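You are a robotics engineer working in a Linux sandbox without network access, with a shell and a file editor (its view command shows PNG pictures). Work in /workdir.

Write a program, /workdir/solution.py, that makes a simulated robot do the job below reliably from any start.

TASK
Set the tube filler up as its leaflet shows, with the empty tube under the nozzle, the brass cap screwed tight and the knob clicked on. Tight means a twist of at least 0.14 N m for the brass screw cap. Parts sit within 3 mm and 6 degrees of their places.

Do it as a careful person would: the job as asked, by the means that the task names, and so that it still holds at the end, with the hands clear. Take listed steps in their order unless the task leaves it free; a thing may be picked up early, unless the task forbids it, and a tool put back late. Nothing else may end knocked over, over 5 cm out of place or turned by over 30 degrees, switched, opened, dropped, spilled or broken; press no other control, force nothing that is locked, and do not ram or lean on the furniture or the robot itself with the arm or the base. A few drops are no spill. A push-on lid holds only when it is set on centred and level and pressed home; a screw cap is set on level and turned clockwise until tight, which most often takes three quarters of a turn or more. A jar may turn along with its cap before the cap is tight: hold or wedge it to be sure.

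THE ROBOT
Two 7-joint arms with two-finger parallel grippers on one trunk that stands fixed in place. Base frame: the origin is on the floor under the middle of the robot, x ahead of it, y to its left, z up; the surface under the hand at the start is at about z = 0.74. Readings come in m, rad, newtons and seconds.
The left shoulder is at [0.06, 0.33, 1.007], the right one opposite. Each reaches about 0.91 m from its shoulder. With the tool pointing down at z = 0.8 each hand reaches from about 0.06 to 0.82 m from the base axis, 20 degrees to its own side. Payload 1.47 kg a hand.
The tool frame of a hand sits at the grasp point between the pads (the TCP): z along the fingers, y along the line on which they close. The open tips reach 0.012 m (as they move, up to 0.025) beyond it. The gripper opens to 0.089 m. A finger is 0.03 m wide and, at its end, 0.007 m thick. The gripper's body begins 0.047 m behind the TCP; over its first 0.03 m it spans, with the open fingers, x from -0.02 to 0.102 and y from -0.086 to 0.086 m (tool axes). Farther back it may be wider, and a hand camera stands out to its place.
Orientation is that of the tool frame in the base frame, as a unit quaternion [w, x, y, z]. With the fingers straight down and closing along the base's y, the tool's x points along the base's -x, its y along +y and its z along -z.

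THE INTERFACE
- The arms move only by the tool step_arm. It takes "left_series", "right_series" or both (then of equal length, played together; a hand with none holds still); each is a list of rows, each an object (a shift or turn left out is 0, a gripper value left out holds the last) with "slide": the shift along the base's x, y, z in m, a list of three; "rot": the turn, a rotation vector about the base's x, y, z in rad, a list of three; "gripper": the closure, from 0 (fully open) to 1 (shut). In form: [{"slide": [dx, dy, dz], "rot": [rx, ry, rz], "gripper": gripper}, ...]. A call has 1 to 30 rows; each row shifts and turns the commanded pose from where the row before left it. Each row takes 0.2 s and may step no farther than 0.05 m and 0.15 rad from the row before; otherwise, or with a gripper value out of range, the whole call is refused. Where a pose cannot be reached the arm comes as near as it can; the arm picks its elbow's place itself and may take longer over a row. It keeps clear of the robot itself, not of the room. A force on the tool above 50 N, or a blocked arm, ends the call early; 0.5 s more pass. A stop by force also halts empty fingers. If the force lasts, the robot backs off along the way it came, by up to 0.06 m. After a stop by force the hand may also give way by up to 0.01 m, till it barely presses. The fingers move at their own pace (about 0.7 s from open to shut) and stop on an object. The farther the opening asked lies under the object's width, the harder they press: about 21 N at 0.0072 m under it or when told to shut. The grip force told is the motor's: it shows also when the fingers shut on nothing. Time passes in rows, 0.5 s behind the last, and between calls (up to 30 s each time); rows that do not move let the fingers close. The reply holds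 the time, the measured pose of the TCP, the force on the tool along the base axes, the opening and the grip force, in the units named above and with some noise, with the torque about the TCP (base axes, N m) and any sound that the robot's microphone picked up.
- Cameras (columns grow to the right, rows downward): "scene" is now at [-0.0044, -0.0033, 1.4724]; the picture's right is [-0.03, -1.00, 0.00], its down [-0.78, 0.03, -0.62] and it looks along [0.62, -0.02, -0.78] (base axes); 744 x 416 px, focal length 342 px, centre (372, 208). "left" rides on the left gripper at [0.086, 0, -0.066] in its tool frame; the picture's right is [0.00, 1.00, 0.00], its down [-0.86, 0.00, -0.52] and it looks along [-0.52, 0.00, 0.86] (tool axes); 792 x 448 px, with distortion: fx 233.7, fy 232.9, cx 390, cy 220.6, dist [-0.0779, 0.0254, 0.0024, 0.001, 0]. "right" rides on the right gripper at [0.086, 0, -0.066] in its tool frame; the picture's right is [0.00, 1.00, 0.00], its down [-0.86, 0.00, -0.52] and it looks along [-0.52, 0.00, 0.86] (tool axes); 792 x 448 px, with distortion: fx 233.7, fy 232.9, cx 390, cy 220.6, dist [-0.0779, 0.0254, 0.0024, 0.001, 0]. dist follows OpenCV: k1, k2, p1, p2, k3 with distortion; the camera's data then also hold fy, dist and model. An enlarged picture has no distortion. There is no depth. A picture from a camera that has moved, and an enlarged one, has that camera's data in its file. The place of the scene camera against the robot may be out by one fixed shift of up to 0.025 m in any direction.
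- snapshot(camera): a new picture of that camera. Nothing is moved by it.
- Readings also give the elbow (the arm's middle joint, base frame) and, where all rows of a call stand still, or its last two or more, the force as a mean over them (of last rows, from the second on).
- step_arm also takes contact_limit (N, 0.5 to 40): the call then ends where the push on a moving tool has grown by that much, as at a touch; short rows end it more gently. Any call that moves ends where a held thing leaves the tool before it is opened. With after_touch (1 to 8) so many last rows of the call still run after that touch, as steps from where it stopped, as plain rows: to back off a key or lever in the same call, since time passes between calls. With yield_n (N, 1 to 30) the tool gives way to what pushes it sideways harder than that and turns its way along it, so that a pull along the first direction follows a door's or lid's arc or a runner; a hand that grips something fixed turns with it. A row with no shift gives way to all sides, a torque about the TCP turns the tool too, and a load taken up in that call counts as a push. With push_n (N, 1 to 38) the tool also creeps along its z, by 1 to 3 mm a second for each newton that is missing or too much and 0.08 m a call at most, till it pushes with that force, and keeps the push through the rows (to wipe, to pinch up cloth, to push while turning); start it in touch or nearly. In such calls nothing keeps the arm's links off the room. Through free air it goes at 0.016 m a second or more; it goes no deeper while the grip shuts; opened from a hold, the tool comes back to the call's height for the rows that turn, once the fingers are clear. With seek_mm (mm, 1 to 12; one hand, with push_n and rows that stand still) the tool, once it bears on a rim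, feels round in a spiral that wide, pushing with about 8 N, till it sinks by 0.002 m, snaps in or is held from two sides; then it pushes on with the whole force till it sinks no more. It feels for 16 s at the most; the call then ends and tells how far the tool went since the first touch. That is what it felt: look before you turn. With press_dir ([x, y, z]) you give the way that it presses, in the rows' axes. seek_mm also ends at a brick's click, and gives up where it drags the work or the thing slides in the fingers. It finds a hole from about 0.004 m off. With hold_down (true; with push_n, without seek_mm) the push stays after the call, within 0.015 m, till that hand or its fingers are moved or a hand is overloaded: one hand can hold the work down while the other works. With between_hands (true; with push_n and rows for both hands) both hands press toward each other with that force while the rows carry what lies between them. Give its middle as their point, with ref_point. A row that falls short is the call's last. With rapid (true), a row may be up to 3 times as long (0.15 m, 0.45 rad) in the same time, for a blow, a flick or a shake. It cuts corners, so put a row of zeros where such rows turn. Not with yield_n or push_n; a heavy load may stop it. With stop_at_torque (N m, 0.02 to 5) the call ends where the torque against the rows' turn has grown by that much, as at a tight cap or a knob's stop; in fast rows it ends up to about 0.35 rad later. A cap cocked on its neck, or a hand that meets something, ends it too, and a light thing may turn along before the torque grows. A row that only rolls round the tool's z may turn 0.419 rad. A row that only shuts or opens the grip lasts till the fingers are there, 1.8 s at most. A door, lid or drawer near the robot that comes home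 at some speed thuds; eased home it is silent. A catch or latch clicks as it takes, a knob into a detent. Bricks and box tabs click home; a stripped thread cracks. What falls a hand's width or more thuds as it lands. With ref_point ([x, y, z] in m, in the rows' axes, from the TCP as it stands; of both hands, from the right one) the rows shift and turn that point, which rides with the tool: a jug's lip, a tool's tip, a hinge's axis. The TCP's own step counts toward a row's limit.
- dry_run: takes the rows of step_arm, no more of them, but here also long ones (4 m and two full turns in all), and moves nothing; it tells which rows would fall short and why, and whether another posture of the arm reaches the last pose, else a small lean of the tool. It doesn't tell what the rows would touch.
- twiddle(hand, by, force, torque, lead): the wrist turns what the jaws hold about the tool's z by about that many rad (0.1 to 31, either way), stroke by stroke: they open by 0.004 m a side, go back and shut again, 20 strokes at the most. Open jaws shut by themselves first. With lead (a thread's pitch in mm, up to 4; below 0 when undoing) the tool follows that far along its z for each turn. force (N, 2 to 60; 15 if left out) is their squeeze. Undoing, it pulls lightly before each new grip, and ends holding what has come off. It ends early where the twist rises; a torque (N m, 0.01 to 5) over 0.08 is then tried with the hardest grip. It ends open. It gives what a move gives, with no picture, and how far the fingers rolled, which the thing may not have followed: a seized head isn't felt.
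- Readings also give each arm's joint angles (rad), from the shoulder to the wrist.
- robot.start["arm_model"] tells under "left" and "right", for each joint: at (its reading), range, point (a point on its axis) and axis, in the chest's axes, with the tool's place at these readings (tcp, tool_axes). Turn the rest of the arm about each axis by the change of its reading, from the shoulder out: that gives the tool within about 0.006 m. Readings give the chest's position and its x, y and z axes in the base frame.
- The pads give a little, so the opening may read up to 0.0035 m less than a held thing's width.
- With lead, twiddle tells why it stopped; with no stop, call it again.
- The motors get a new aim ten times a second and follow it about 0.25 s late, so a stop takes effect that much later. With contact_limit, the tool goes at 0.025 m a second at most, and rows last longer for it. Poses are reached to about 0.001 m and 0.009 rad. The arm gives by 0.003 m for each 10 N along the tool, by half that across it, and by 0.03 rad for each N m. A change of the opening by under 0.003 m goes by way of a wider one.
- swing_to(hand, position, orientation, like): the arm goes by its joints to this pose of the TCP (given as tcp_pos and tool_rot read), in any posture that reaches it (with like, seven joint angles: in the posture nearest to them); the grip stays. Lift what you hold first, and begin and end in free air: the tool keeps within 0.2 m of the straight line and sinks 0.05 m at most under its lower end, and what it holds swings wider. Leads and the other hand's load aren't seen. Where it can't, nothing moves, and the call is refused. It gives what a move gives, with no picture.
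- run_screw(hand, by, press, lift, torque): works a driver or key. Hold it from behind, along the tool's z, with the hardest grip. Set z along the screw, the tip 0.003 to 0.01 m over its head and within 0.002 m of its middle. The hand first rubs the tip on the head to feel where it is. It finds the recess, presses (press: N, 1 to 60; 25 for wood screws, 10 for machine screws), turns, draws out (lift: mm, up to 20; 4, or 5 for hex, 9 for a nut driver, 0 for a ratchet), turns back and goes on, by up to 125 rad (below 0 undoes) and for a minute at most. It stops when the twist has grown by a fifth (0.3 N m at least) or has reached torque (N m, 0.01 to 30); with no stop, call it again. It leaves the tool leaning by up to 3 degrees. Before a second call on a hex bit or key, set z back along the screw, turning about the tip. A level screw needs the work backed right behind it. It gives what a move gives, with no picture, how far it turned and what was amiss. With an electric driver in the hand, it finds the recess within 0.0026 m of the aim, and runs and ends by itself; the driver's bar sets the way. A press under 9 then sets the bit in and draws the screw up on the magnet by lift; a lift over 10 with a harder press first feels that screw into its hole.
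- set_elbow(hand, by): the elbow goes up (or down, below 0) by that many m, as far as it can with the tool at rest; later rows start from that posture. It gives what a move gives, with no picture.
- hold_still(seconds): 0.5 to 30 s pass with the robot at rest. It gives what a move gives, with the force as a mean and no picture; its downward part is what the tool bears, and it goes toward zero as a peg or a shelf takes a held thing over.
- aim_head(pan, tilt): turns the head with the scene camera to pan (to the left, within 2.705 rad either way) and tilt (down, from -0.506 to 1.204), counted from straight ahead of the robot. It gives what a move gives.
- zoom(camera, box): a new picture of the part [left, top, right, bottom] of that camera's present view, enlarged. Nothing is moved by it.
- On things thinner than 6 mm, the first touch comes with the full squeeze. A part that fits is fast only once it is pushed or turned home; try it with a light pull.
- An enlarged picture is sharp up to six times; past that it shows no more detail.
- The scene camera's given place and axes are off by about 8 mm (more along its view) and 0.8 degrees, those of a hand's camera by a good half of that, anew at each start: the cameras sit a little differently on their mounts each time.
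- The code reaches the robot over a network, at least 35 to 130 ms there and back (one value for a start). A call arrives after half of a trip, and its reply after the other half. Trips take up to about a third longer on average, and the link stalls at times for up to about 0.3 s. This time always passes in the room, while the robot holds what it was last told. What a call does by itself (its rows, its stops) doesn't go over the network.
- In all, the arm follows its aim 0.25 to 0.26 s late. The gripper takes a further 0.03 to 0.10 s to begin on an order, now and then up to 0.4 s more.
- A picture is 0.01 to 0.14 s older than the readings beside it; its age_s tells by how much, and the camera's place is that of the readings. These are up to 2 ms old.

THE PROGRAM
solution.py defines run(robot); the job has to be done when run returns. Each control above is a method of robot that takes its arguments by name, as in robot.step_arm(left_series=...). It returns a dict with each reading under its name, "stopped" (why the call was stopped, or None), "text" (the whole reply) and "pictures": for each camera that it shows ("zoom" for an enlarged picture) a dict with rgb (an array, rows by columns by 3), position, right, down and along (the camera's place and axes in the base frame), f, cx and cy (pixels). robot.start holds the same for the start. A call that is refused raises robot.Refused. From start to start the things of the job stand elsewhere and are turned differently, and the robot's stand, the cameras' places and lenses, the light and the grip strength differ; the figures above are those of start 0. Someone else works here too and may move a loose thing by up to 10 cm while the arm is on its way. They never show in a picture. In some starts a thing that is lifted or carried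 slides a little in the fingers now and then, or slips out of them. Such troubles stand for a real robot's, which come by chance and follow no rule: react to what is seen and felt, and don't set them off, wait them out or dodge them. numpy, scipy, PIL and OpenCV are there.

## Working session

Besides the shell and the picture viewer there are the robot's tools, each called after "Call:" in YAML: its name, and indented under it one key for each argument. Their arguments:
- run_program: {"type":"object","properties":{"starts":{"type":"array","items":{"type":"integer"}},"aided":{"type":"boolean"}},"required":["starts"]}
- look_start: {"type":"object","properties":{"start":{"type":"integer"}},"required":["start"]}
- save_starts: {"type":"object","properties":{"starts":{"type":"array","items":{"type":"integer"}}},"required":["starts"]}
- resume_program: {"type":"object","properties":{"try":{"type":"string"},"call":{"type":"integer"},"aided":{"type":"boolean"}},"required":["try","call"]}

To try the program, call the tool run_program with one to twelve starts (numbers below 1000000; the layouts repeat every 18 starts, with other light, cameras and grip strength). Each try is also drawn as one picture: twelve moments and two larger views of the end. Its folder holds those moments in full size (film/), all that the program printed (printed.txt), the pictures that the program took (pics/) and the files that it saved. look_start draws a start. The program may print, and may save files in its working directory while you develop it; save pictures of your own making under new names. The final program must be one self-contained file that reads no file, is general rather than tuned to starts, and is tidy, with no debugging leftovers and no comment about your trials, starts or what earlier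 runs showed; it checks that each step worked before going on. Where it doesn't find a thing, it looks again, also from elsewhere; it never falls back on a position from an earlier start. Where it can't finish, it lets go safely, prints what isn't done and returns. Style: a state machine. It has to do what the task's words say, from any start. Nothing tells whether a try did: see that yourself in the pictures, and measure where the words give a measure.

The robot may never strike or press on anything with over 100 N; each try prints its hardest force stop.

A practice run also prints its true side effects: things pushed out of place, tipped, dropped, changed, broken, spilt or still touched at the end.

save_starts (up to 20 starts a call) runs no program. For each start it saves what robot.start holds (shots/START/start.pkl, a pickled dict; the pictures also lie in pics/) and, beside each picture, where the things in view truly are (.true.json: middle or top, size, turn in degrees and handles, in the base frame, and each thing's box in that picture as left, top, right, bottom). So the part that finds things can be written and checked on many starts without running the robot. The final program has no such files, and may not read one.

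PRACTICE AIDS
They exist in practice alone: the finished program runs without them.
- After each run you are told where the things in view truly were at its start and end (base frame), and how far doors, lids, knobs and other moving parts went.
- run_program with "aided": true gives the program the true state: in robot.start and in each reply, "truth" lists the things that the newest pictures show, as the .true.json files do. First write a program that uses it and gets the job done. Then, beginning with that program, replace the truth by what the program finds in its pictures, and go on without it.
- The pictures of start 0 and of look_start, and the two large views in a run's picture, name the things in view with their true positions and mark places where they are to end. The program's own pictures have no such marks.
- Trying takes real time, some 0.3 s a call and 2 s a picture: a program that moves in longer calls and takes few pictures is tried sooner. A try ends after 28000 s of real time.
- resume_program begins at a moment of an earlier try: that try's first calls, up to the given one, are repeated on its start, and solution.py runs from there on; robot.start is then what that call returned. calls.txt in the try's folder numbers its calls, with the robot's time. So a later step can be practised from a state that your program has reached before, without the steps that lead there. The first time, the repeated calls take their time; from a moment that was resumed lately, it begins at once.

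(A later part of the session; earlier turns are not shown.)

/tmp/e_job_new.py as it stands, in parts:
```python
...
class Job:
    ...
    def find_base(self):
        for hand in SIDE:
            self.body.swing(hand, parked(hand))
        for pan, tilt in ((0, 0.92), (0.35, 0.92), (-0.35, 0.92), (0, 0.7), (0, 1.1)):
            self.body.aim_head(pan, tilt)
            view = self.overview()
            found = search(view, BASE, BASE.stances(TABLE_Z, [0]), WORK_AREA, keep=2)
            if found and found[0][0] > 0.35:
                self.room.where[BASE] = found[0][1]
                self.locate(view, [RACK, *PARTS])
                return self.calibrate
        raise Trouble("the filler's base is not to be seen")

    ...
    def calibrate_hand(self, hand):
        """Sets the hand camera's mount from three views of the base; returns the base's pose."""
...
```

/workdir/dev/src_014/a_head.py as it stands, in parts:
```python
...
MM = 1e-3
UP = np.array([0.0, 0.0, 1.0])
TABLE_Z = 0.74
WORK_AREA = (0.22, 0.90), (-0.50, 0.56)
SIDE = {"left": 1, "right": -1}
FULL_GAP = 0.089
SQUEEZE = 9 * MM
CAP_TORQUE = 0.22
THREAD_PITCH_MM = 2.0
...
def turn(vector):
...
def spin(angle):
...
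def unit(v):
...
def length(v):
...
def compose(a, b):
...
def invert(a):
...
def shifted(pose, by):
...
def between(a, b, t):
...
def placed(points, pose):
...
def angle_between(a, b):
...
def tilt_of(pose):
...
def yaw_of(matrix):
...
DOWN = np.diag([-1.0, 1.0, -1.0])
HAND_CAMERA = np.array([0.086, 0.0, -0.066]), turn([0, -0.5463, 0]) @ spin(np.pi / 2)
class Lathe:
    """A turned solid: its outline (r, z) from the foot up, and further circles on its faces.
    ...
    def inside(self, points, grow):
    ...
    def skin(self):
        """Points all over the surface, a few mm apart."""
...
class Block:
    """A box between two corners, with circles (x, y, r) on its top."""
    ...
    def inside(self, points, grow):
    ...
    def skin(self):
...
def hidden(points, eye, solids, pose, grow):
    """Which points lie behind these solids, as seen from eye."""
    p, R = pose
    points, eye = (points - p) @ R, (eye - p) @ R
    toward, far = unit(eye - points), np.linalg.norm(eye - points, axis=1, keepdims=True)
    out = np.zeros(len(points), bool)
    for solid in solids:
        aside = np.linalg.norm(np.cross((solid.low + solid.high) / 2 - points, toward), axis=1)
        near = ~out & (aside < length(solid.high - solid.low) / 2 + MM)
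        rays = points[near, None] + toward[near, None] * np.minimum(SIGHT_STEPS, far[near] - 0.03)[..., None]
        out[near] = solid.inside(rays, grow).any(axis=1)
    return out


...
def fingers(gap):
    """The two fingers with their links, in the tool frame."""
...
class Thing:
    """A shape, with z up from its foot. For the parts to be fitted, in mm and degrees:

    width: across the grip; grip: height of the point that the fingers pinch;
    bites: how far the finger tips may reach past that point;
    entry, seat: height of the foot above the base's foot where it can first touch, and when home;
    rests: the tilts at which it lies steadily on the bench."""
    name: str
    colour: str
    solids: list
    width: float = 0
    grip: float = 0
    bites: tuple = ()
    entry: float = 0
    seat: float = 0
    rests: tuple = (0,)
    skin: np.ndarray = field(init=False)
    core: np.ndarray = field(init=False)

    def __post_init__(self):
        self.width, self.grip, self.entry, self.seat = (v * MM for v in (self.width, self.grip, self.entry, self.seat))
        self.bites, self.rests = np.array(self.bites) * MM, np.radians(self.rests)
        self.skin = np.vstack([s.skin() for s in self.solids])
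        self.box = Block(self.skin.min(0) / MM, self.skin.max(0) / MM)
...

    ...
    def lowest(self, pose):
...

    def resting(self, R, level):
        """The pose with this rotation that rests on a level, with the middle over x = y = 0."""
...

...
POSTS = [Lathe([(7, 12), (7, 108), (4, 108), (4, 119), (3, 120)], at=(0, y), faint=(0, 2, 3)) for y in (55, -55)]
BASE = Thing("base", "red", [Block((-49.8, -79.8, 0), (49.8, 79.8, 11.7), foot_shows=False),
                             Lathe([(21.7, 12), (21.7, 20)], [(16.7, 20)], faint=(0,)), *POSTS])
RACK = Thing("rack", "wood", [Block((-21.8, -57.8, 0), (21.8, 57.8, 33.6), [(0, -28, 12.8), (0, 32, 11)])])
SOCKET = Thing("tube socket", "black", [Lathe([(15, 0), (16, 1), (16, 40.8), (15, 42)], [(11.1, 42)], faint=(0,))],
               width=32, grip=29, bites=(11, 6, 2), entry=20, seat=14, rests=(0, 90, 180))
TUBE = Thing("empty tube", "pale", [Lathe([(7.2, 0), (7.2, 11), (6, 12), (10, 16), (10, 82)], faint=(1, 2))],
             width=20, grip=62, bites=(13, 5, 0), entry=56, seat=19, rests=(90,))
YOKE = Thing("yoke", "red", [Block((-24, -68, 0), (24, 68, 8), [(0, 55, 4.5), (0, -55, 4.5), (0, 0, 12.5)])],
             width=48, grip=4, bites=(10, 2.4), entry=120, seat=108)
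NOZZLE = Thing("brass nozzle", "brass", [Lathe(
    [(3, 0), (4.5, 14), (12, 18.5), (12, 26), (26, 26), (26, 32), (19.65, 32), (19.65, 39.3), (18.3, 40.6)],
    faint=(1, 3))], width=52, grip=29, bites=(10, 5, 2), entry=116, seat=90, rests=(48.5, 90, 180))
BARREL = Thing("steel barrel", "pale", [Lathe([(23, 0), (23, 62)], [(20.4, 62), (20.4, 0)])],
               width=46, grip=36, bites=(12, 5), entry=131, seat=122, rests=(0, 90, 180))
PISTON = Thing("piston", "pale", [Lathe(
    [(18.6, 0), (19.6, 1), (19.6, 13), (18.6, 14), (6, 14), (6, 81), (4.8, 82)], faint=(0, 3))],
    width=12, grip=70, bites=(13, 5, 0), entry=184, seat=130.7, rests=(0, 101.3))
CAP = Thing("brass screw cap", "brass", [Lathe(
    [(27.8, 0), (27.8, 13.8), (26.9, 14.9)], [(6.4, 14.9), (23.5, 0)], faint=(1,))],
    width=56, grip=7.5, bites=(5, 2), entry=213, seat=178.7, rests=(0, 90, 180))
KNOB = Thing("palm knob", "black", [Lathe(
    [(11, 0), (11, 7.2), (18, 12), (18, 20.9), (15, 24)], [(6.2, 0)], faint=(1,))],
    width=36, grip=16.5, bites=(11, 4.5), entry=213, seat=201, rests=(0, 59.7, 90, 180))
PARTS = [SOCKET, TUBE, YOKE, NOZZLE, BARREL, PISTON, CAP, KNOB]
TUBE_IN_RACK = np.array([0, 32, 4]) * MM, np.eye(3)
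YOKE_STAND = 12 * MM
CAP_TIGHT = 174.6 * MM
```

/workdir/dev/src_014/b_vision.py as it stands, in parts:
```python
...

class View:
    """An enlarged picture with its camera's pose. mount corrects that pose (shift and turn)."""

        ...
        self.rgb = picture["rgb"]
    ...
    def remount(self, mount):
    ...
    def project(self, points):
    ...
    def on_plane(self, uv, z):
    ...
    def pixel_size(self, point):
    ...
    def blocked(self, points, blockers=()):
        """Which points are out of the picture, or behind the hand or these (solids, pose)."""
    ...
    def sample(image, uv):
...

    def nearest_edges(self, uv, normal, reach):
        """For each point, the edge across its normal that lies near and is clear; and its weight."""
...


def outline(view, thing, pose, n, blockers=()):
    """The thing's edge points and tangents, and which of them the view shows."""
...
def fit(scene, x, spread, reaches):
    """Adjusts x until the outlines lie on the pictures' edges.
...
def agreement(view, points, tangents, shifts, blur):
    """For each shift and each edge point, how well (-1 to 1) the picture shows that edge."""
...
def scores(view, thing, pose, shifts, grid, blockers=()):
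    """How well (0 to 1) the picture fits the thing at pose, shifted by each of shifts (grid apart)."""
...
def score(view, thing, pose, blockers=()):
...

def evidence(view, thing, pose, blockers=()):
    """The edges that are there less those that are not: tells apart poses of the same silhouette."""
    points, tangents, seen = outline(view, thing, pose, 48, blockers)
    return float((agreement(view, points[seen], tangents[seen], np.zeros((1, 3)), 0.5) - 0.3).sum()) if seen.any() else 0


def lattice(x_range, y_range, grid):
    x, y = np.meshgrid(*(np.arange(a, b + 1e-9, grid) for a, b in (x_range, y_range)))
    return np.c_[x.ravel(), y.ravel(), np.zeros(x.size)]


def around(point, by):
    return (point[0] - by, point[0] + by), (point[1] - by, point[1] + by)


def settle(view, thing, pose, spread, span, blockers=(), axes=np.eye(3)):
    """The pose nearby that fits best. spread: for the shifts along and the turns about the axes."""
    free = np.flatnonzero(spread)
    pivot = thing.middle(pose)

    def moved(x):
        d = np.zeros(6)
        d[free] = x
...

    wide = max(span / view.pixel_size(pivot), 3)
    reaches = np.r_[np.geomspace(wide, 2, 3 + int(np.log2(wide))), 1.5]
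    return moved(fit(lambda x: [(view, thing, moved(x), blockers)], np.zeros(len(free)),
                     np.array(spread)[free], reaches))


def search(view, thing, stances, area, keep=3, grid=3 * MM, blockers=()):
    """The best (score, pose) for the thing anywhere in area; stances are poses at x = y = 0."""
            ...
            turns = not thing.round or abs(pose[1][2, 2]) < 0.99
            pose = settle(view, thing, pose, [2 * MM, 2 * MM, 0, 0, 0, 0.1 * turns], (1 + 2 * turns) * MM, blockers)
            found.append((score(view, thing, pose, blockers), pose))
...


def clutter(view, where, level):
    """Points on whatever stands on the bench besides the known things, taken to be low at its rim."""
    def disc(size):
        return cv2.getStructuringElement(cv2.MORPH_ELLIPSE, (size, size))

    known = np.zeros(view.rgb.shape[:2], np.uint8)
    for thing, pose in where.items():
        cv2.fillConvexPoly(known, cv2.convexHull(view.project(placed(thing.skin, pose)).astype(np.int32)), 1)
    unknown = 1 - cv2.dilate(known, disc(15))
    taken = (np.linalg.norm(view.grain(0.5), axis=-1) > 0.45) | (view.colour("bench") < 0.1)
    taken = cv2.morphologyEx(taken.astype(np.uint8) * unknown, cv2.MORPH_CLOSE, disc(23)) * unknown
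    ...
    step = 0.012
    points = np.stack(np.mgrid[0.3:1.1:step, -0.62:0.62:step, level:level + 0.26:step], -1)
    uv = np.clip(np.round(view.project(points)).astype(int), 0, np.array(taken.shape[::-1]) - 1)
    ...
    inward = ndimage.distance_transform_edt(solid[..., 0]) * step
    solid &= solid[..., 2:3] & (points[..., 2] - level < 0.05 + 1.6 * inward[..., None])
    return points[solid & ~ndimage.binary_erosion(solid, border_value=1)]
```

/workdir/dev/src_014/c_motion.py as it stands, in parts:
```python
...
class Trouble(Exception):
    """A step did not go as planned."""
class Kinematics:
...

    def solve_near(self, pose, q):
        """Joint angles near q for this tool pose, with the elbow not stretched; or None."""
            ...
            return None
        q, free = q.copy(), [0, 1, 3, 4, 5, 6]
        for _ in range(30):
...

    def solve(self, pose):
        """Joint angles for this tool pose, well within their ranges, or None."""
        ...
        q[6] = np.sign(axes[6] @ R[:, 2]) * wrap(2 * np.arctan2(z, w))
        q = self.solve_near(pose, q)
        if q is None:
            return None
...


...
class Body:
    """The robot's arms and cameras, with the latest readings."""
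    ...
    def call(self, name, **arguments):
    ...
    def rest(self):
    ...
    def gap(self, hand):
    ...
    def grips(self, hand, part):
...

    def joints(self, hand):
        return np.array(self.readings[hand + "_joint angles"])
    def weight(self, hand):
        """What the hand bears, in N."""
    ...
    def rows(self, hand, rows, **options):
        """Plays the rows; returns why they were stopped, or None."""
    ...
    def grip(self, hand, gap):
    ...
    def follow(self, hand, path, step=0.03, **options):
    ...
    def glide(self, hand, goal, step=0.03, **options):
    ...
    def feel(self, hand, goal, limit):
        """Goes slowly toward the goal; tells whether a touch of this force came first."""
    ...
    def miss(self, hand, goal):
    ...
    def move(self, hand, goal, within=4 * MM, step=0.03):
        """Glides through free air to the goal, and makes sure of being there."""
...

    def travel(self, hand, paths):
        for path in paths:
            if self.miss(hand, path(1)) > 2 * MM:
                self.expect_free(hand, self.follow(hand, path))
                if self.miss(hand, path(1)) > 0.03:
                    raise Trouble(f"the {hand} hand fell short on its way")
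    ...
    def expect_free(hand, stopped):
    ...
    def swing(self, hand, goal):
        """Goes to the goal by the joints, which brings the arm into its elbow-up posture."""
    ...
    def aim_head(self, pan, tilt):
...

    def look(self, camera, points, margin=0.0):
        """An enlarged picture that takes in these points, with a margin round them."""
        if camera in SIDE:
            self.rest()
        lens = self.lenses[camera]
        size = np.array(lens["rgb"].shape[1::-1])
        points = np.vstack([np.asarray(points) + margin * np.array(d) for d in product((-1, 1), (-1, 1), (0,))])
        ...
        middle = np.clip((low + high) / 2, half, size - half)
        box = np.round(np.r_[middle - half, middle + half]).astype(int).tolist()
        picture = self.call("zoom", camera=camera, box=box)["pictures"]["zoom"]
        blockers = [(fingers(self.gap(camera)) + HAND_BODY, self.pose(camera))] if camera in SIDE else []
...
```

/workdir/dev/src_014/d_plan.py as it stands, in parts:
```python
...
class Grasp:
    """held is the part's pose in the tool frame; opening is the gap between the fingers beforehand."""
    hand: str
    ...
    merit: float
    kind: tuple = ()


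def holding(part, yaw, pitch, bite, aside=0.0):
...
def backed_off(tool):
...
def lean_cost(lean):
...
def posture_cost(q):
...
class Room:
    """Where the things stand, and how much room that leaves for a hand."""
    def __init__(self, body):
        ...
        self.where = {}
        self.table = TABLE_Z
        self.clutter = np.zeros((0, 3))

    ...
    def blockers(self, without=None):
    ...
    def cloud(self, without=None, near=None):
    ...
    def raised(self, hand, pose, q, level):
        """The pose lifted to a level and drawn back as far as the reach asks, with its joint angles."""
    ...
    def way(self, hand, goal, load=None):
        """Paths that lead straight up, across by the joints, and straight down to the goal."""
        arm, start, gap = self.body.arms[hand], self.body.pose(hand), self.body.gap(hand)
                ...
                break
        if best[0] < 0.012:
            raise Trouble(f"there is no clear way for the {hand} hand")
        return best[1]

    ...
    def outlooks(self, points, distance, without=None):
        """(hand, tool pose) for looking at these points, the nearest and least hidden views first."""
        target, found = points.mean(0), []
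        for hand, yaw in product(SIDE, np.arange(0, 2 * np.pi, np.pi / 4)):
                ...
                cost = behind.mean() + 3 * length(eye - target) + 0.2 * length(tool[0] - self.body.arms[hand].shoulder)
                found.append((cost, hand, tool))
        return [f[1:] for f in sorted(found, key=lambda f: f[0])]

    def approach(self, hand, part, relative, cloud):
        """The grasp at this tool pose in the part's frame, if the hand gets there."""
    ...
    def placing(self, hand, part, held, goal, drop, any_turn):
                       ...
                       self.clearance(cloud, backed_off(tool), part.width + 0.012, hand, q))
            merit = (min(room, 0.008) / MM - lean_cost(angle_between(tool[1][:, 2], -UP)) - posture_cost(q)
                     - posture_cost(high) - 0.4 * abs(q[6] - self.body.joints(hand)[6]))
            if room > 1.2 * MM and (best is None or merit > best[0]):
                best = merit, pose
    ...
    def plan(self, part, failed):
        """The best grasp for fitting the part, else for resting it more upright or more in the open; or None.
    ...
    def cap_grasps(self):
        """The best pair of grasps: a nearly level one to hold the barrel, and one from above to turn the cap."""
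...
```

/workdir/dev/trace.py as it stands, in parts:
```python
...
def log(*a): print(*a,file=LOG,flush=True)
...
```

View /tmp/m.png

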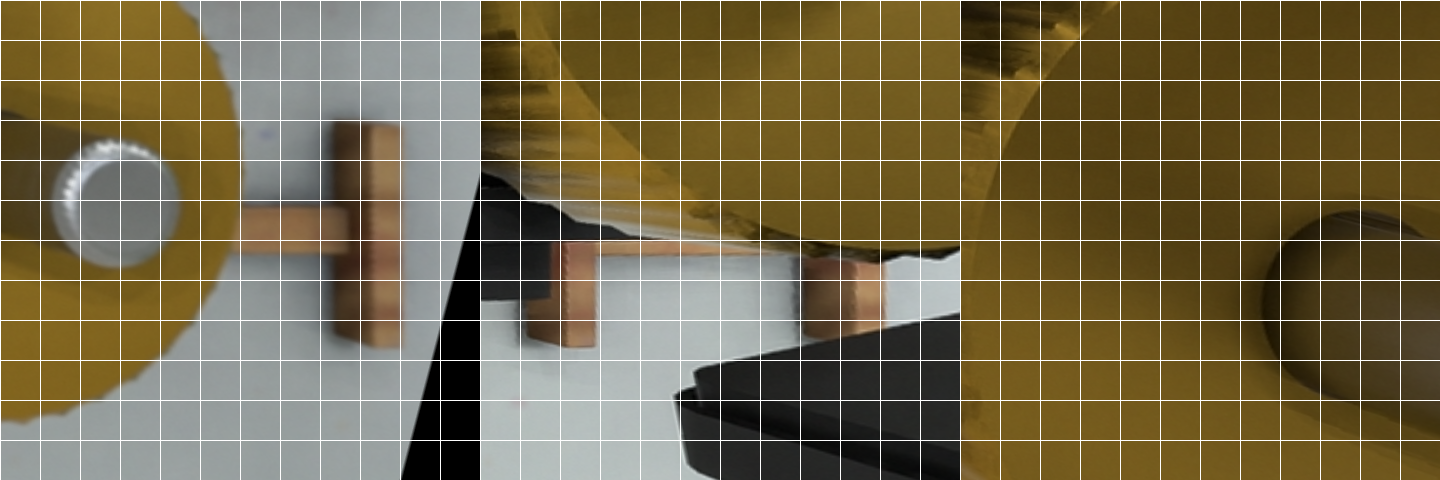

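```bash
cd /workdir && python3 - <<'E'
def sub(path, *pairs):
    s=open(path).read()
    for a,b in pairs:
        assert s.count(a)==1,(path,a,s.count(a))
        s=s.replace(a,b)
    open(path,'w').write(s)

sub('src/a_head.py',
('''    entry, seat: height of the foot above the base's foot where it can first touch, and when home;
''','''    entry, seat: height of the foot above the base's foot where it can first touch, and when home;
    ledge: the least height above its seat at which it can hang on an edge;
'''),
('''    seat: float = 0
''','''    seat: float = 0
    ledge: float = 0
'''),
('''        self.width, self.grip, self.entry, self.seat = (v * MM for v in (self.width, self.grip, self.entry, self.seat))
        self.bites, self.rests = np.array(self.bites) * MM, np.radians(self.rests)
''','''        for size in ("width", "grip", "bites", "entry", "seat", "ledge"):
            setattr(self, size, np.multiply(getattr(self, size), MM))
        self.rests = np.radians(self.rests)
'''),
('''    def resting(self, R, level):''','''    def upended(self, pose):
        return compose(pose, (UP * self.height, turn([np.pi, 0, 0])))

    def resting(self, R, level):'''),
('''SOCKET = Thing(''','''BATTENS = Thing("battens", "wood", [Block((-28, 32, 0), (28, 40, 12)), Block((-28, -40, 0), (28, -32, 12)),
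                                    Block((-5, -32, 0), (5, 32, 4))])
SOCKET = Thing('''),
('entry=20, seat=14,','entry=20, seat=14, ledge=5.6,'),
('''[Lathe([(7.2, 0), (7.2, 11), (6, 12), (10, 16), (10, 82)], faint=(1, 2))],
             width=20, grip=62, bites=(13, 5, 0), entry=56, seat=19,''','''[Lathe(
    [(7.2, 0), (7.2, 11), (6, 12), (10, 15.7), (10, 82)], [(10, 32.7), (10, 58.1), (10, 68.8)], faint=(1, 2))],
    width=20, grip=62, bites=(13, 5, 0), entry=56, seat=19, ledge=20,'''),
('entry=120, seat=108)','entry=120, seat=108, ledge=6)'),
('entry=116, seat=90,','entry=116, seat=90, ledge=7,'),
('entry=131, seat=122,','entry=131, seat=122, ledge=7,'),
('entry=184, seat=130.7,','entry=184, seat=130.7, ledge=30,'),
('entry=213, seat=178.7,','entry=213, seat=178.7, ledge=5.3,'),
('entry=213, seat=201,','entry=213, seat=201, ledge=5,'),
('''CAP_TIGHT = 174.6 * MM''','''CAP_TIGHT = 174.6 * MM
THREAD_RIDGES = 52 * MM, 60.5 * MM, 2.5 * MM'''),
('far[near] - 0.03','far[near] - 0.005'),
)

sub('src/b_vision.py',
('''    def nearest_edges(''','''    def changed_since(self, earlier):
        """For each pixel, whether it looks different in an earlier picture of the same framing."""
        if "changed" not in self.cache:
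            now, then = (cv2.GaussianBlur(np.log(v.rgb.astype(np.float32) + 40), (0, 0), 1.5) for v in (self, earlier))
            differs = np.abs(now - then - np.median(now - then, axis=(0, 1))).max(-1) > 0.08
            self.cache["changed"] = cv2.dilate(differs.astype(np.uint8), disc(7))
        return self.cache["changed"]

    def covered_by(self, things):
        """For each pixel, whether it lies on or next to one of these (thing, pose)."""
        mask = np.zeros(self.rgb.shape[:2], np.uint8)
        for thing, pose in things:
            cv2.fillConvexPoly(mask, cv2.convexHull(self.project(placed(thing.skin, pose)).astype(np.int32)), 1)
        return cv2.dilate(mask, disc(15))

    def nearest_edges('''),
('''class View:''','''def disc(size):
    return cv2.getStructuringElement(cv2.MORPH_ELLIPSE, (size, size))


class View:'''),
('''def evidence(view, thing, pose, blockers=()):
    """The edges that are there less those that are not: tells apart poses of the same silhouette."""
    points, tangents, seen = outline(view, thing, pose, 48, blockers)
    return float((agreement(view, points[seen], tangents[seen], np.zeros((1, 3)), 0.5) - 0.3).sum()) if seen.any() else 0
''','''def evidence(view, thing, pose, blockers=()):
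    """The edges that are there less those that are not: tells apart poses of the same silhouette."""
    points, tangents, seen = outline(view, thing, pose, 48, blockers)
    if not seen.any():
        return 0.0
    return float((agreement(view, points[seen], tangents[seen], np.zeros((1, 3)), 0.5) - 0.3).sum())


def thread_shows(view, pose, blockers=()):
    """How strongly the ridges of the barrel's thread show at its top end."""
    low, high, pitch = THREAD_RIDGES
    z = np.linspace(low, high, 60)
    eye = placed(view.eye, invert(pose))
    a = np.arctan2(eye[1], eye[0]) + np.linspace(-0.7, 0.7, 15)
    points = placed(BARREL.radius * np.c_[np.cos(a), np.sin(a), 0 * a][:, None] + UP * z[:, None], pose)
    points = points[~view.blocked(points[:, 30], blockers)]
    if np.hypot(eye[0], eye[1]) < 2 * BARREL.radius or len(points) < 3:
        return 0.0
    shade = view.sample(np.log(view.rgb.mean(-1, dtype=np.float32) + 40), view.project(points)).mean(0)
    ripple = (shade - np.polyval(np.polyfit(z, shade, 2), z)) * np.hanning(len(z))
    return float(abs(np.mean(ripple * np.exp(2j * np.pi * z / pitch))))
'''),
('''def settle(view, thing, pose, spread, span, blockers=(), axes=np.eye(3)):
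    """The pose nearby that fits best. spread: for the shifts along and the turns about the axes."""''',
'''def settle(views, thing, pose, spread, span, blockers=(), axes=np.eye(3)):
    """The pose nearby that fits the views best. spread: for the shifts along and the turns about the axes."""'''),
('wide = max(span / view.pixel_size(pivot), 3)','wide = max(span / views[0].pixel_size(pivot), 3)'),
('''[(view, thing, moved(x), blockers)], np.zeros(len(free)),''','''[(view, thing, moved(x), blockers) for view in views], np.zeros(len(free)),'''),
('pose = settle(view, thing, pose, [2 * MM, 2 * MM, 0, 0, 0, 0.1 * turns]','pose = settle([view], thing, pose, [2 * MM, 2 * MM, 0, 0, 0, 0.1 * turns]'),
('''def clutter(view, where, level):''','''def clutter(view, where):'''),
('''    def disc(size):
        return cv2.getStructuringElement(cv2.MORPH_ELLIPSE, (size, size))

    known = np.zeros(view.rgb.shape[:2], np.uint8)
    for thing, pose in where.items():
        cv2.fillConvexPoly(known, cv2.convexHull(view.project(placed(thing.skin, pose)).astype(np.int32)), 1)
    unknown = 1 - cv2.dilate(known, disc(15))
''','''    unknown = 1 - view.covered_by(where.items())
'''),
('level:level + 0.26:step','TABLE_Z:TABLE_Z + 0.26:step'),
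('points[..., 2] - level <','points[..., 2] - TABLE_Z <'),
)

sub('src/c_motion.py',
('''    def solve_near(self, pose, q):''','''    def solve_near(self, pose, q, free=(0, 1, 2, 3, 4, 5, 6)):'''),
('q, free = q.copy(), [0, 1, 3, 4, 5, 6]','q, free = q.copy(), list(free)'),
('''        q = self.solve_near(pose, q)
''','''        q = self.solve_near(pose, q, free=(0, 1, 3, 4, 5, 6))
'''),
('''    def travel(self, hand, paths):
        for path in paths:
            if self.miss(hand, path(1)) > 2 * MM:
                self.expect_free(hand, self.follow(hand, path))
''','''    def travel(self, hand, paths, room):
        """Follows the paths; by feel where they leave little room."""
        caution = {"contact_limit": 4} if room < 0.012 else {}
        for path in paths:
            if self.miss(hand, path(1)) > 2 * MM:
                self.expect_free(hand, self.follow(hand, path, **caution))
'''),
)

s=open('src/d_plan.py').read().replace('        self.table = TABLE_Z\n','').replace('self.table','TABLE_Z'); open('src/d_plan.py','w').write(s)
sub('src/d_plan.py',
('''    """held is the part's pose in the tool frame; opening is the gap between the fingers beforehand."""''',
'''    """held is the part's pose in the tool frame, and taken what that was when the fingers closed;
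    opening is the gap between the fingers beforehand."""'''),
('''    kind: tuple = ()
''','''    kind: tuple = ()
    taken: tuple = ()
'''),
('''        """Paths that lead straight up, across by the joints, and straight down to the goal."""''',
'''        """Paths that lead straight up, across by the joints, and straight down to the goal; and the room on them."""'''),
('''        if best[0] < 0.012:
            raise Trouble(f"there is no clear way for the {hand} hand")
        return best[1]''','''        if best[0] < 2 * MM:
            raise Trouble(f"there is no clear way for the {hand} hand")
        return best[1], best[0]'''),
('''        """(hand, tool pose) for looking at these points, the nearest and least hidden views first."""
        target, found = points.mean(0), []''','''        """Up to two (hand, tool pose) for near and unhidden views of these points from different sides."""
        target, found = points.mean(0), []'''),
('''                found.append((cost, hand, tool))
        return [f[1:] for f in sorted(found, key=lambda f: f[0])]''','''                found.append((cost, hand, tool, unit(eye - target)))
        if not found:
            return []
        first = min(found, key=lambda f: f[0])
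        second = min(found, key=lambda f: f[0] - min(angle_between(f[3], first[3]), 0.95) + 0.1 * (f[1] != first[1]))
        return [first[1:3], second[1:3]][:1 + (second is not first)]'''),
('''            merit = (min(room, 0.008) / MM - lean_cost(angle_between(tool[1][:, 2], -UP)) - posture_cost(q)
                     - posture_cost(high) - 0.4 * abs(q[6] - self.body.joints(hand)[6]))
''','''            eye = compose(tool, HAND_CAMERA)[0] + UP * drop
            unseen = hidden(placed(part.core, pose) + UP * drop, eye, POSTS, self.where[BASE], 3 * MM).mean()
            merit = (min(room, 0.008) / MM - lean_cost(angle_between(tool[1][:, 2], -UP)) - posture_cost(q)
                     - posture_cost(high) - 0.4 * abs(q[6] - self.body.joints(hand)[6]) - 12 * unseen)
'''),
)
E
cat > src/e_job.py <<'E'


# ---------------------------------------------------------------- the job

SEEN = 0.38
CLEARLY_SEEN = 0.52
MAX_SETBACKS = 12


def parked(hand):
    return np.array([0.28, 0.52 * SIDE[hand], 1.02]), spin(SIDE[hand] * np.pi / 2) @ DOWN


def overlap(a, pose_a, b, pose_b):
    """Whether a good share of thing a would be inside thing b."""
    inner = placed(placed(a.core, pose_a), invert(pose_b))
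    return np.mean(np.any([solid.inside(inner, 3 * MM) for solid in b.solids], axis=0)) > 0.3


def clashes(thing, pose, others):
    return any(overlap(thing, pose, *other) or overlap(*other, thing, pose)
               for other in others if other[0] not in (thing, BATTENS))


class Job:
    """The state machine. Each state is a method that returns the next state, or None at the end."""

    def __init__(self, robot):
        self.body = Body(robot)
        self.room = Room(self.body)
        self.calibrated = {}
        self.first_view = None
        self.first_places = {}
        self.last_view = None
        self.fitted = []
        self.upset = set()
        self.cap_turned = 0.0
        self.cap_tight = False
        self.knob_clicked = False
        self.part = None
        self.leads = None
        self.grasp = None
        self.goal = None
        self.failed_grasps = []
        self.failed_state = None
        self.setbacks = Counter()

    def run(self):
        state = self.find_base
        while state:
            try:
                state = state()
            except Trouble as trouble:
                print(f"{state.__name__}: {trouble}")
                self.failed_state = state
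                self.setbacks[self.part] += 1
                state = self.recover if self.setbacks[self.part] < MAX_SETBACKS else self.give_up

    # ---- states: getting ready

    def find_base(self):
        for hand in SIDE:
            self.body.swing(hand, parked(hand))
        for pan, tilt in ((0, 0.92), (0.35, 0.92), (-0.35, 0.92), (0, 0.7), (0, 1.1)):
            self.body.aim_head(pan, tilt)
            view = self.overview()
            found = search(view, BASE, BASE.stances(TABLE_Z, [0]), WORK_AREA, keep=2)
            if found and found[0][0] > 0.35:
                self.room.where[BASE] = found[0][1]
                self.locate(view, [RACK, *PARTS])
                return self.calibrate
        raise Trouble("the filler's base is not to be seen")

    def calibrate(self):
        """Finds how the cameras sit on their mounts, from pictures of the base."""
        body, room = self.body, self.room
        for hand in SIDE:
            if hand not in self.calibrated:
                self.calibrated[hand] = self.calibrate_hand(hand)
        left, right = self.calibrated.values()
        if length(left[0] - right[0]) > 1.5 * MM:
            self.calibrated = {}
            raise Trouble("the hand cameras disagree on the base's place")
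        base = room.where[BASE] = (left[0] + right[0]) / 2, right[1]
        view = self.overview()
        found = search(view, BASE, [(UP * TABLE_Z, base[1])], around(base[0], 0.07), keep=1)
        if not found or found[0][0] < 0.3:
            raise Trouble("the head camera does not show the base")
        body.mounts["scene"][:3] += (base[0] - found[0][1][0]) @ view.R
        view.remount(body.mounts["scene"])
        self.locate(view, [RACK, *PARTS])
        if YOKE in room.where:
            room.where[BATTENS] = shifted(room.where[YOKE], -UP * YOKE_STAND)
        self.first_view, self.first_places = view, dict(room.where)
        return self.choose

    # ---- states: finding and taking a part

    def choose(self):
        """Takes up the leaflet's next step."""
        if CAP in self.fitted and not self.cap_tight:
            return self.tighten
        part = next((p for p in PARTS if p not in self.fitted), None)
        if part is not self.part:
            self.part, self.failed_grasps = part, []
        return self.survey if part else self.finish

    def survey(self):
        """Looks whether the loose things still stand where they stood."""
        room, view = self.room, self.overview()
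        self.locate(view, [thing for thing in (RACK, *PARTS) if thing not in (TUBE, *self.fitted, *self.upset)
                           and not self.still_there(view, thing)])
        room.clutter = clutter(view, room.where)
        if self.part not in room.where:
            return self.look_for
        return self.study if self.part in self.upset else self.examine

    def examine(self):
        """Looks from above the planned grasp whether the part stands as expected."""
        body, room, part = self.body, self.room, self.part
        believed = room.where[part]
        grasp = room.plan(part, self.failed_grasps)
        if not grasp:
            return self.study
        body.grip(grasp.hand, grasp.opening)
        self.go(grasp.hand, backed_off(grasp.tool))
        pose = self.confirm(body.look(grasp.hand, placed(part.skin[::7], believed), 0.025), believed)
        if pose:
            room.where[part] = pose
            self.grasp = room.approach(grasp.hand, part, invert(grasp.held), room.cloud(part, pose[0]))
            return self.take if self.grasp else self.plan_grasp
        self.locate(self.overview(), [RACK if part is TUBE else part])
        if length(room.where.setdefault(part, believed)[0] - believed[0]) > 0.015:
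            self.setbacks[part] += 1
            return self.examine if self.setbacks[part] < MAX_SETBACKS else self.give_up
        return self.study

    def look_for(self):
        """Takes up the next place where the missing part may lie."""
        self.room.where.pop(self.part, None)
        self.leads = self.leads or self.likely_places()
        pose = next(self.leads, None)
        if pose is None:
            self.setbacks[self.part] += 3
            raise Trouble(f"the {self.part.name} is nowhere to be seen")
        self.room.where[self.part] = pose
        return self.study

    def study(self):
        """Looks at the part from two sides, to tell how it lies."""
        body, room, part = self.body, self.room, self.part
        self.upset.add(part)
        believed, views = room.where[part], []
        points = placed(part.skin[::15], believed)
        for hand, tool in room.outlooks(points, 0.17, part):
            if body.gap(hand) < FULL_GAP - 5 * MM:
                body.grip(hand, FULL_GAP)
            self.go(hand, tool)
            views.append(body.look(hand, points, 0.035))
        pose = self.recognise(views, believed) if views else None
        if pose is None:
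            return self.look_for
        room.where[part], self.leads = pose, None
        room.clutter = clutter(self.last_view, room.where)
        if self.in_place(pose) and (part is not KNOB or self.knob_clicked):
            return self.accept
        return self.plan_grasp

    def plan_grasp(self):
        room, part = self.room, self.part
        self.grasp = room.plan(part, self.failed_grasps)
        if not self.grasp:
            room.clutter = room.clutter[np.linalg.norm(room.clutter - part.middle(room.where[part]), axis=1) > 0.06]
            self.grasp = room.plan(part, self.failed_grasps)
        if not self.grasp:
            raise Trouble(f"there is no way to grasp the {part.name}")
        return self.take

    def take(self):
        """Grasps the part and lifts it clear of what it stands on or in."""
        body, room, part, grasp = self.body, self.room, self.part, self.grasp
        self.failed_grasps.append(grasp.tool[1])
        self.reach_round(part, grasp)
        self.upset.add(part)
        body.grip(grasp.hand, part.width - SQUEEZE)
        body.rest()
        if not body.grips(grasp.hand, part):
            raise Trouble(f"the fingers did not close on the {part.name}")
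        self.failed_grasps.pop()
        self.knob_clicked = False
        tool, pose = body.pose(grasp.hand), room.where.pop(part)
        held = compose(invert(tool), pose)
        grasp.taken = grasp.held = shifted(held, placed(UP * part.grip, held) * (0, -1, 0))
        grasp.tool = tool
        body.carried[grasp.hand] = part
        on_filler = length((pose[0] - room.where[BASE][0])[:2]) < 0.015
        rise = max(TABLE_Z + part.entry + 0.01 - pose[0][2], 0.01) if on_filler else 0.04
        if body.feel(grasp.hand, room.raised(grasp.hand, tool, body.joints(grasp.hand), tool[0][2] + rise)[0], 15):
            self.failed_grasps.append(tool[1])
            raise Trouble(f"the {part.name} does not come free")
        return self.carry

    # ---- states: fitting a part

    def carry(self):
        """Brings the part over its place, and looks how it sits in the fingers."""
        room, part, grasp = self.room, self.part, self.grasp
        for _ in range(3):
            fitting = room.fitting(grasp.hand, part, grasp.held)
            if not fitting:
                return self.put_aside
            over = shifted(fitting[1], UP * (part.entry - part.seat + 0.016))
            self.go(grasp.hand, compose(over, invert(grasp.held)))
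            before = grasp.held
            self.goal = shifted(fitting[1], self.sight())
            if length(grasp.held[1] - before[1]) < 0.08:
                return self.insert
        raise Trouble(f"the {part.name} keeps turning in the fingers")

    def insert(self):
        """Lowers the part till it rests in its place, feeling for the opening where it does not go in."""
        body, part, hand = self.body, self.part, self.grasp.hand
        onward = self.press_on if part is KNOB else self.release
        body.heard = ""
        for attempt in range(3):
            body.move(hand, self.tool_at(part.entry - part.seat + 0.003), within=0.3 * MM, step=0.005)
            if self.lower():
                return onward
            body.rows(hand, [{}] * 10, push_n=8, seek_mm=2 + attempt, press_dir=[0, 0, -1])
            if self.lower():
                return onward
            body.feel(hand, self.tool_at(part.entry - part.seat + 0.012), 15)
            self.goal = shifted((self.room.seat(part)[0], self.goal[1]), self.sight())
        self.failed_grasps.append(self.grasp.tool[1])
        raise Trouble(f"the {part.name} does not go into its place")

    def press_on(self):
        """Makes sure of the knob: by its click, or else by the piston coming along on a light pull."""
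        body, hand = self.body, self.grasp.hand
        for force in (8, 16, 25):
            if not body.clicked():
                body.rows(hand, [{}] * 8, push_n=force, press_dir=[0, 0, -1])
            if body.clicked():
                self.knob_clicked = True
            else:
                body.feel(hand, self.tool_at(0.008), 10)
                fast = body.weight(hand) > 0.7
                self.knob_clicked = self.lower() and fast
            if self.knob_clicked:
                return self.release
        raise Trouble("the knob does not click on")

    def release(self):
        """Lets go, and looks whether the part stays in its place."""
        body, room, part, hand = self.body, self.room, self.part, self.grasp.hand
        room.where[part] = self.goal
        self.let_go(hand)
        view = body.look(hand, placed(part.skin[::7], self.goal), 0.02)
        others = room.blockers(part)
        pose = settle([view], part, self.goal, [2 * MM] * 3 + [0.02, 0.02, 0.02 * (not part.round)], 2 * MM, others)
        return self.accept if score(view, part, pose, others) > 0.3 and self.in_place(pose) else self.study

    def accept(self):
        self.room.where[self.part] = self.room.seat(self.part)
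        self.fitted.append(self.part)
        self.park_both()
        return self.choose

    def put_aside(self):
        """Rests the part on a free spot, as upright as this grasp allows, or else where it was; to take it anew."""
        body, room, part, grasp = self.body, self.room, self.part, self.grasp
        staging = room.staging(grasp.hand, part, grasp.held, part.rests)
        goal = staging[1] if staging else compose(grasp.tool, grasp.taken)
        self.go(grasp.hand, compose(shifted(goal, UP * 0.03), invert(grasp.held)))
        self.sight()
        body.feel(grasp.hand, compose(shifted(goal, -UP * 0.01), invert(grasp.held)), 3)
        room.where[part] = compose(body.pose(grasp.hand), grasp.held)
        self.let_go(grasp.hand)
        self.setbacks[part] += 1
        return self.study if self.setbacks[part] < MAX_SETBACKS else self.give_up

    def tighten(self):
        """Screws the cap tight while the other hand keeps the barrel from turning along."""
        body, room = self.body, self.room
        self.fitted.remove(CAP)
        pair = room.cap_grasps()
        if not pair:
            raise Trouble("the hands cannot both get at the barrel and the cap")
        hold, screw = pair
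        self.reach_round(BARREL, hold, look=False)
        body.grip(hold.hand, BARREL.width - SQUEEZE)
        body.rest()
        if not body.grips(hold.hand, BARREL):
            raise Trouble("the fingers did not close on the barrel")
        self.reach_round(CAP, screw, look=False)
        stops = 0
        for _ in range(7):
            reply = body.call("twiddle", hand=screw.hand, by=5.0, force=20, torque=CAP_TORQUE, lead=THREAD_PITCH_MM)
            self.cap_turned += reply["fingers rolled"]
            stops = stops + 1 if "torque asked" in (reply["stopped"] or "") else 0
            if stops == 2:
                break
        view = body.look(screw.hand, placed(CAP.skin[::7], room.where[CAP]), 0.012)
        halfway = shifted(room.where[BASE], UP * (CAP_TIGHT + CAP.seat) / 2)
        room.where[CAP] = settle([view], CAP, halfway, [MM, MM, 3 * MM, 0, 0, 0], 3 * MM, room.blockers(CAP))
        sunk = room.seat(CAP)[0][2] - room.where[CAP][0][2]
        fed = self.cap_turned / (2 * np.pi) * THREAD_PITCH_MM * MM
        self.cap_tight = stops == 2 and (sunk + fed) / 2 > 0.6 * (CAP.seat - CAP_TIGHT)
        if stops == 2 and not self.cap_tight:
            body.call("twiddle", hand=screw.hand, by=-self.cap_turned - 0.5, force=30, lead=-THREAD_PITCH_MM)
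        for hand in (screw.hand, hold.hand):
            self.let_go(hand)
            self.park(hand)
        if not self.cap_tight:
            self.cap_turned = 0.0
            raise Trouble("the cap did not come tight on its seat")
        self.fitted.append(CAP)
        return self.choose

    # ---- states: ending

    def recover(self):
        """Gets the hands empty and clear, to go on from there."""
        self.leads = None
        if self.body.carried and self.failed_state not in (self.take, self.put_aside, self.recover):
            return self.put_aside
        if BASE not in self.room.where:
            return self.find_base
        for hand in self.steepest_first():
            self.clear(hand)
        return self.choose if self.part else self.calibrate

    def give_up(self):
        for hand in self.steepest_first():
            try:
                self.clear(hand)
            except Trouble as trouble:
                print(f"clearing the {hand} hand: {trouble}")
        undone = [f"fitting the {part.name}" for part in PARTS if part not in self.fitted]
        print("Not done:", ", ".join(undone + ["tightening the cap"] * (not self.cap_tight)))

    def finish(self):
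        print("Done: all parts are fitted, the cap is tight and the knob is clicked on.")

    # ---- seeing things

    def overview(self):
        """A picture of the bench from the head camera, with the arms out of the way."""
        self.park_both()
        corners = list(product((0.25, 0.88), (-0.42, 0.48), (TABLE_Z, TABLE_Z + 0.06)))
        self.last_view = self.body.look("scene", corners, box=self.first_view and self.first_view.box)
        return self.last_view

E
sed -n '/    def calibrate_hand/,/return scene(x)\[0\]\[2\]/p' /tmp/e_job_new.py >> src/e_job.py
cat >> src/e_job.py <<'E'

    def may_be_at(self, view, thing, pose):
        """Whether the thing stood about there at first, or the head camera's picture has changed there since."""
        first = self.first_places.get(thing)
        if first is None or length(thing.middle(pose) - thing.middle(first)) < 0.03:
            return True
        return view.sample(view.changed_since(self.first_view), view.project(placed(thing.core, pose))[None]).mean() > 0.4

    def locate(self, view, things):
        """Finds these things standing upright, so that no two claim the same spot."""
        room, options = self.room, {}
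        for thing in things:
            room.where.pop(thing, None)
        for thing in things:
            if thing is not TUBE:
                stances = thing.stances(TABLE_Z + YOKE_STAND * (thing is YOKE), [0])
                others = [(t, pose) for t, pose in room.where.items() if t is not TUBE]
                options[thing] = [f for f in search(view, thing, stances, WORK_AREA, blockers=room.blockers())
                                  if f[0] > SEEN and not clashes(thing, f[1], others)
                                  and self.may_be_at(view, thing, f[1])]
        best = 0, {}
        clearest_first = sorted(options, key=lambda thing: -sum(f[0] for f in options[thing][:1]))
        for order in (list(options), list(options)[::-1], clearest_first):
            total, chosen = 0, {}
            for thing in order:
                for fit_score, pose in options[thing]:
                    if not clashes(thing, pose, chosen.items()):
                        total, chosen[thing] = total + fit_score, pose
                        break
            best = max(best, (total, chosen), key=lambda b: b[0])
        room.where.update(best[1])
        if RACK in best[1] and TUBE not in self.upset:
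            room.where[TUBE] = compose(room.where[RACK], TUBE_IN_RACK)

    def still_there(self, view, thing):
        """Whether the picture shows the thing where it stood, or cannot tell."""
        if thing not in self.room.where:
            return False
        pose, others = self.room.where[thing], self.room.blockers(thing)
        if view.blocked(placed(thing.skin[::15], pose), others).mean() > 0.4:
            return True
        return scores(view, thing, pose, lattice(*around((0, 0), 9 * MM), MM), MM, others).max() > 0.33

    def matches(self, view, area, least):
        """Poses of the part that fit this picture, however it lies, the best first."""
        room, part = self.room, self.part
        others, seat, tilts = room.blockers(), room.seat(part), {0, *part.rests}
        found = search(view, part, part.stances(TABLE_Z, tilts), area, keep=8, blockers=others)
        for thing, level in ((BASE, YOKE_STAND), (BATTENS, YOKE_STAND), (YOKE, YOKE.seat + YOKE.height)):
            if thing in room.where and (thing is not YOKE or YOKE in self.fitted):
                found += search(view, part, part.stances(TABLE_Z + level, tilts),
                                around(room.where[thing][0], 0.06), keep=2, blockers=others)
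        found = [f for f in found if not clashes(part, f[1], room.where.items())]
        found.append((scores(view, part, seat, lattice(*around((0, 0), 3 * MM), MM), MM, others).max() + 0.1, seat))
        return [pose for fit_score, pose in sorted(found, key=lambda f: -f[0]) if fit_score > least]

    def changes(self, view):
        """The part set upright on each spot where the picture has changed for no known reason, the largest first."""
        known = view.covered_by([*self.room.where.items(), *self.first_places.items()])
        _, _, stats, middles = cv2.connectedComponentsWithStats(view.changed_since(self.first_view) * (1 - known))
        sizes = stats[:, cv2.CC_STAT_AREA]
        spots = view.on_plane(middles[[i for i in np.argsort(-sizes) if i and sizes[i] > 120]], TABLE_Z + 0.015)
        return [shifted(self.part.resting(np.eye(3), TABLE_Z), spot * (1, 1, 0)) for spot in spots if spot[0] > 0.2]

    def hints(self):
        """Poses where the part may lie: first by the head camera, then from close by all over the bench."""
        body, room, part = self.body, self.room, self.part
        view = self.overview()
        poses = [pose for pose in self.matches(view, REACH_AREA, 0.3) if self.may_be_at(view, part, pose)]
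        changes = self.changes(view)
        yield from poses[:2] + changes[:3] + poses[2:4]
        x, y, _ = room.where[BASE][0]
        for spot in [(x + 0.1, y), (x, y), (x, y + 0.2), (x, y - 0.2), (x + 0.17, y + 0.2), (x + 0.17, y - 0.2),
                     (x + 0.22, y), *product((0.38,), (0, 0.25, -0.25)), (x, y + 0.42), (x, y - 0.4)]:
            points = lattice(*around(spot, 0.1), 0.05) + UP * TABLE_Z
            for hand, tool in room.outlooks(points, 0.26)[:1]:
                self.go(hand, tool)
                yield from self.matches(body.look(hand, points, 0.05), around(spot, 0.14), SEEN)[:1]

    def likely_places(self):
        """The hints, without those at a spot that has been tried."""
        tried = []
        for pose in self.hints():
            middle = self.part.middle(pose)
            if all(length(middle - earlier) > 0.02 for earlier in tried):
                tried.append(middle)
                yield pose

    def confirm(self, view, believed):
        """The part's pose from a close view if it stands upright about where it is believed; else None."""
        part, others = self.part, self.room.blockers(self.part)
        stance = shifted(believed, believed[0] * (-1, -1, 0))
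        for fit_score, pose in search(view, part, [stance], around(believed[0], 0.02), 1, 2 * MM, others):
            free = settle([view], part, pose, [3 * MM] * 3 + [0.1, 0.1, 0], 3 * MM, others)
            free_score = score(view, part, free, others)
            if tilt_of(free) > 0.08 or abs(free[0][2] - pose[0][2]) > 5 * MM:
                return pose if fit_score > max(CLEARLY_SEEN, free_score - 0.05) else None
            if max(fit_score, free_score) > 0.45:
                return pose
        return None

    def recognise(self, views, believed):
        """The part's pose, however it lies, from close views of the place where it is believed; or None."""
        room, part = self.room, self.part
        others, middle, level = room.blockers(part), part.middle(believed), part.lowest(believed)

        def rated(pose):
            each = [score(view, part, pose, others) for view in views]
            possible = self.in_place(pose) or part.lowest(pose) > TABLE_Z - 3 * MM and not clashes(
                part, pose, [other for other in room.where.items() if other[0] is not RACK or tilt_of(pose) > 0.1])
            return possible * (np.mean(each) + max(each) + min(each)) / 3, pose

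        def refined(pose):
            return self.squared(views, settle(views, part, pose, [3 * MM] * 3 + [0.15] * 3, 3 * MM, others), others)

        found = [rated(refined(believed))]
        levels = [level] + [z for z in (TABLE_Z, TABLE_Z + YOKE_STAND) if abs(z - level) > 4 * MM]
        slants = np.radians((25, 50, 70, 110, 130, 155) if part.round else (20, 45, 90))
        for tilts, enough in (({0, *part.rests}, 0.68), (slants, CLEARLY_SEEN + 0.05)):
            for (i, view), z in product(enumerate(views), levels):
                if max(f[0] for f in found) > enough:
                    break
                for _, pose in search(view, part, part.stances(z, tilts), around(middle, 0.04), 3, 2 * MM, others):
                    depths = unit(part.middle(pose) - view.eye) * np.arange(-0.03, 0.031, 0.002)[:, None]
                    deeper = depths[scores(views[i - 1], part, pose, depths, 3 * MM, others).argmax()]
                    found.append(rated(refined(shifted(pose, deeper * (len(views) > 1)))))
        top = max(f[0] for f in found)
        if top < (0.3 if self.in_place(believed) and self.in_place(max(found, key=lambda f: f[0])[1]) else SEEN):
            return None
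        poses = [pose for rating, pose in found if rating > 0.85 * top]
        if part in (SOCKET, CAP):
            poses += [part.upended(pose) for pose in poses]
        pose = max(poses, key=lambda p: sum(evidence(view, part, p, others) for view in views))
        if part is BARREL:
            return max(pose, part.upended(pose), key=lambda p: max(thread_shows(view, p, others) for view in views))
        return part.upended(pose) if part is YOKE and tilt_of(pose) > np.pi / 2 else pose

    def squared(self, views, pose, others):
        """The pose set exactly on the resting tilt and the level that it is close to, if there are such."""
        part, axis = self.part, pose[1][:, 2]
        tilt = min((0, *part.rests), key=lambda t: abs(t - tilt_of(pose)))
        if abs(tilt - tilt_of(pose)) > 0.045:
            return pose
        if part.round:
            yaw = np.arctan2(axis[1], axis[0]) if np.sin(tilt) > 0.1 else 0
        else:
            yaw = yaw_of(pose[1])
        R = spin(yaw) @ turn([0, tilt, 0])
        pose = part.middle(pose) - R[:, 2] * part.height / 2, R
        levels = TABLE_Z + np.array([0, YOKE_STAND, TUBE_IN_RACK[0][2] * (part is TUBE)])
        drop = min(levels - part.lowest(pose), key=abs)
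        level = abs(drop) < 1.5 * MM
        turns = not part.round or np.sin(tilt) > 0.1
        return settle(views, part, shifted(pose, UP * drop * level),
                      [2 * MM, 2 * MM, 2 * MM * (not level), 0, 0, 0.05 * turns], 1.5 * MM, others)

    def in_place(self, pose):
        seat = self.room.seat(self.part)
        off = pose[0] - seat[0]
        askew = 0 if self.part.round else abs(np.sin(yaw_of(pose[1]) - yaw_of(seat[1])))
        return length(off[:2]) < 2.6 * MM and -6 * MM < off[2] < 2.6 * MM and max(tilt_of(pose), askew) < 0.07

    def held_pose(self, view, tool, may_turn):
        """The held part's pose in this view; it counts as having slid or turned only if that fits clearly better."""
        part, grasp, others = self.part, self.grasp, self.room.blockers()

        def rated(pose, depth, turning, handicap):
            spread = [2 * MM, 0.7 * MM, depth, 0.005, turning, 0.005]
            pose = settle([view], part, pose, spread, 1.5 * MM, others, tool[1])
            return score(view, part, pose, others) - handicap, pose

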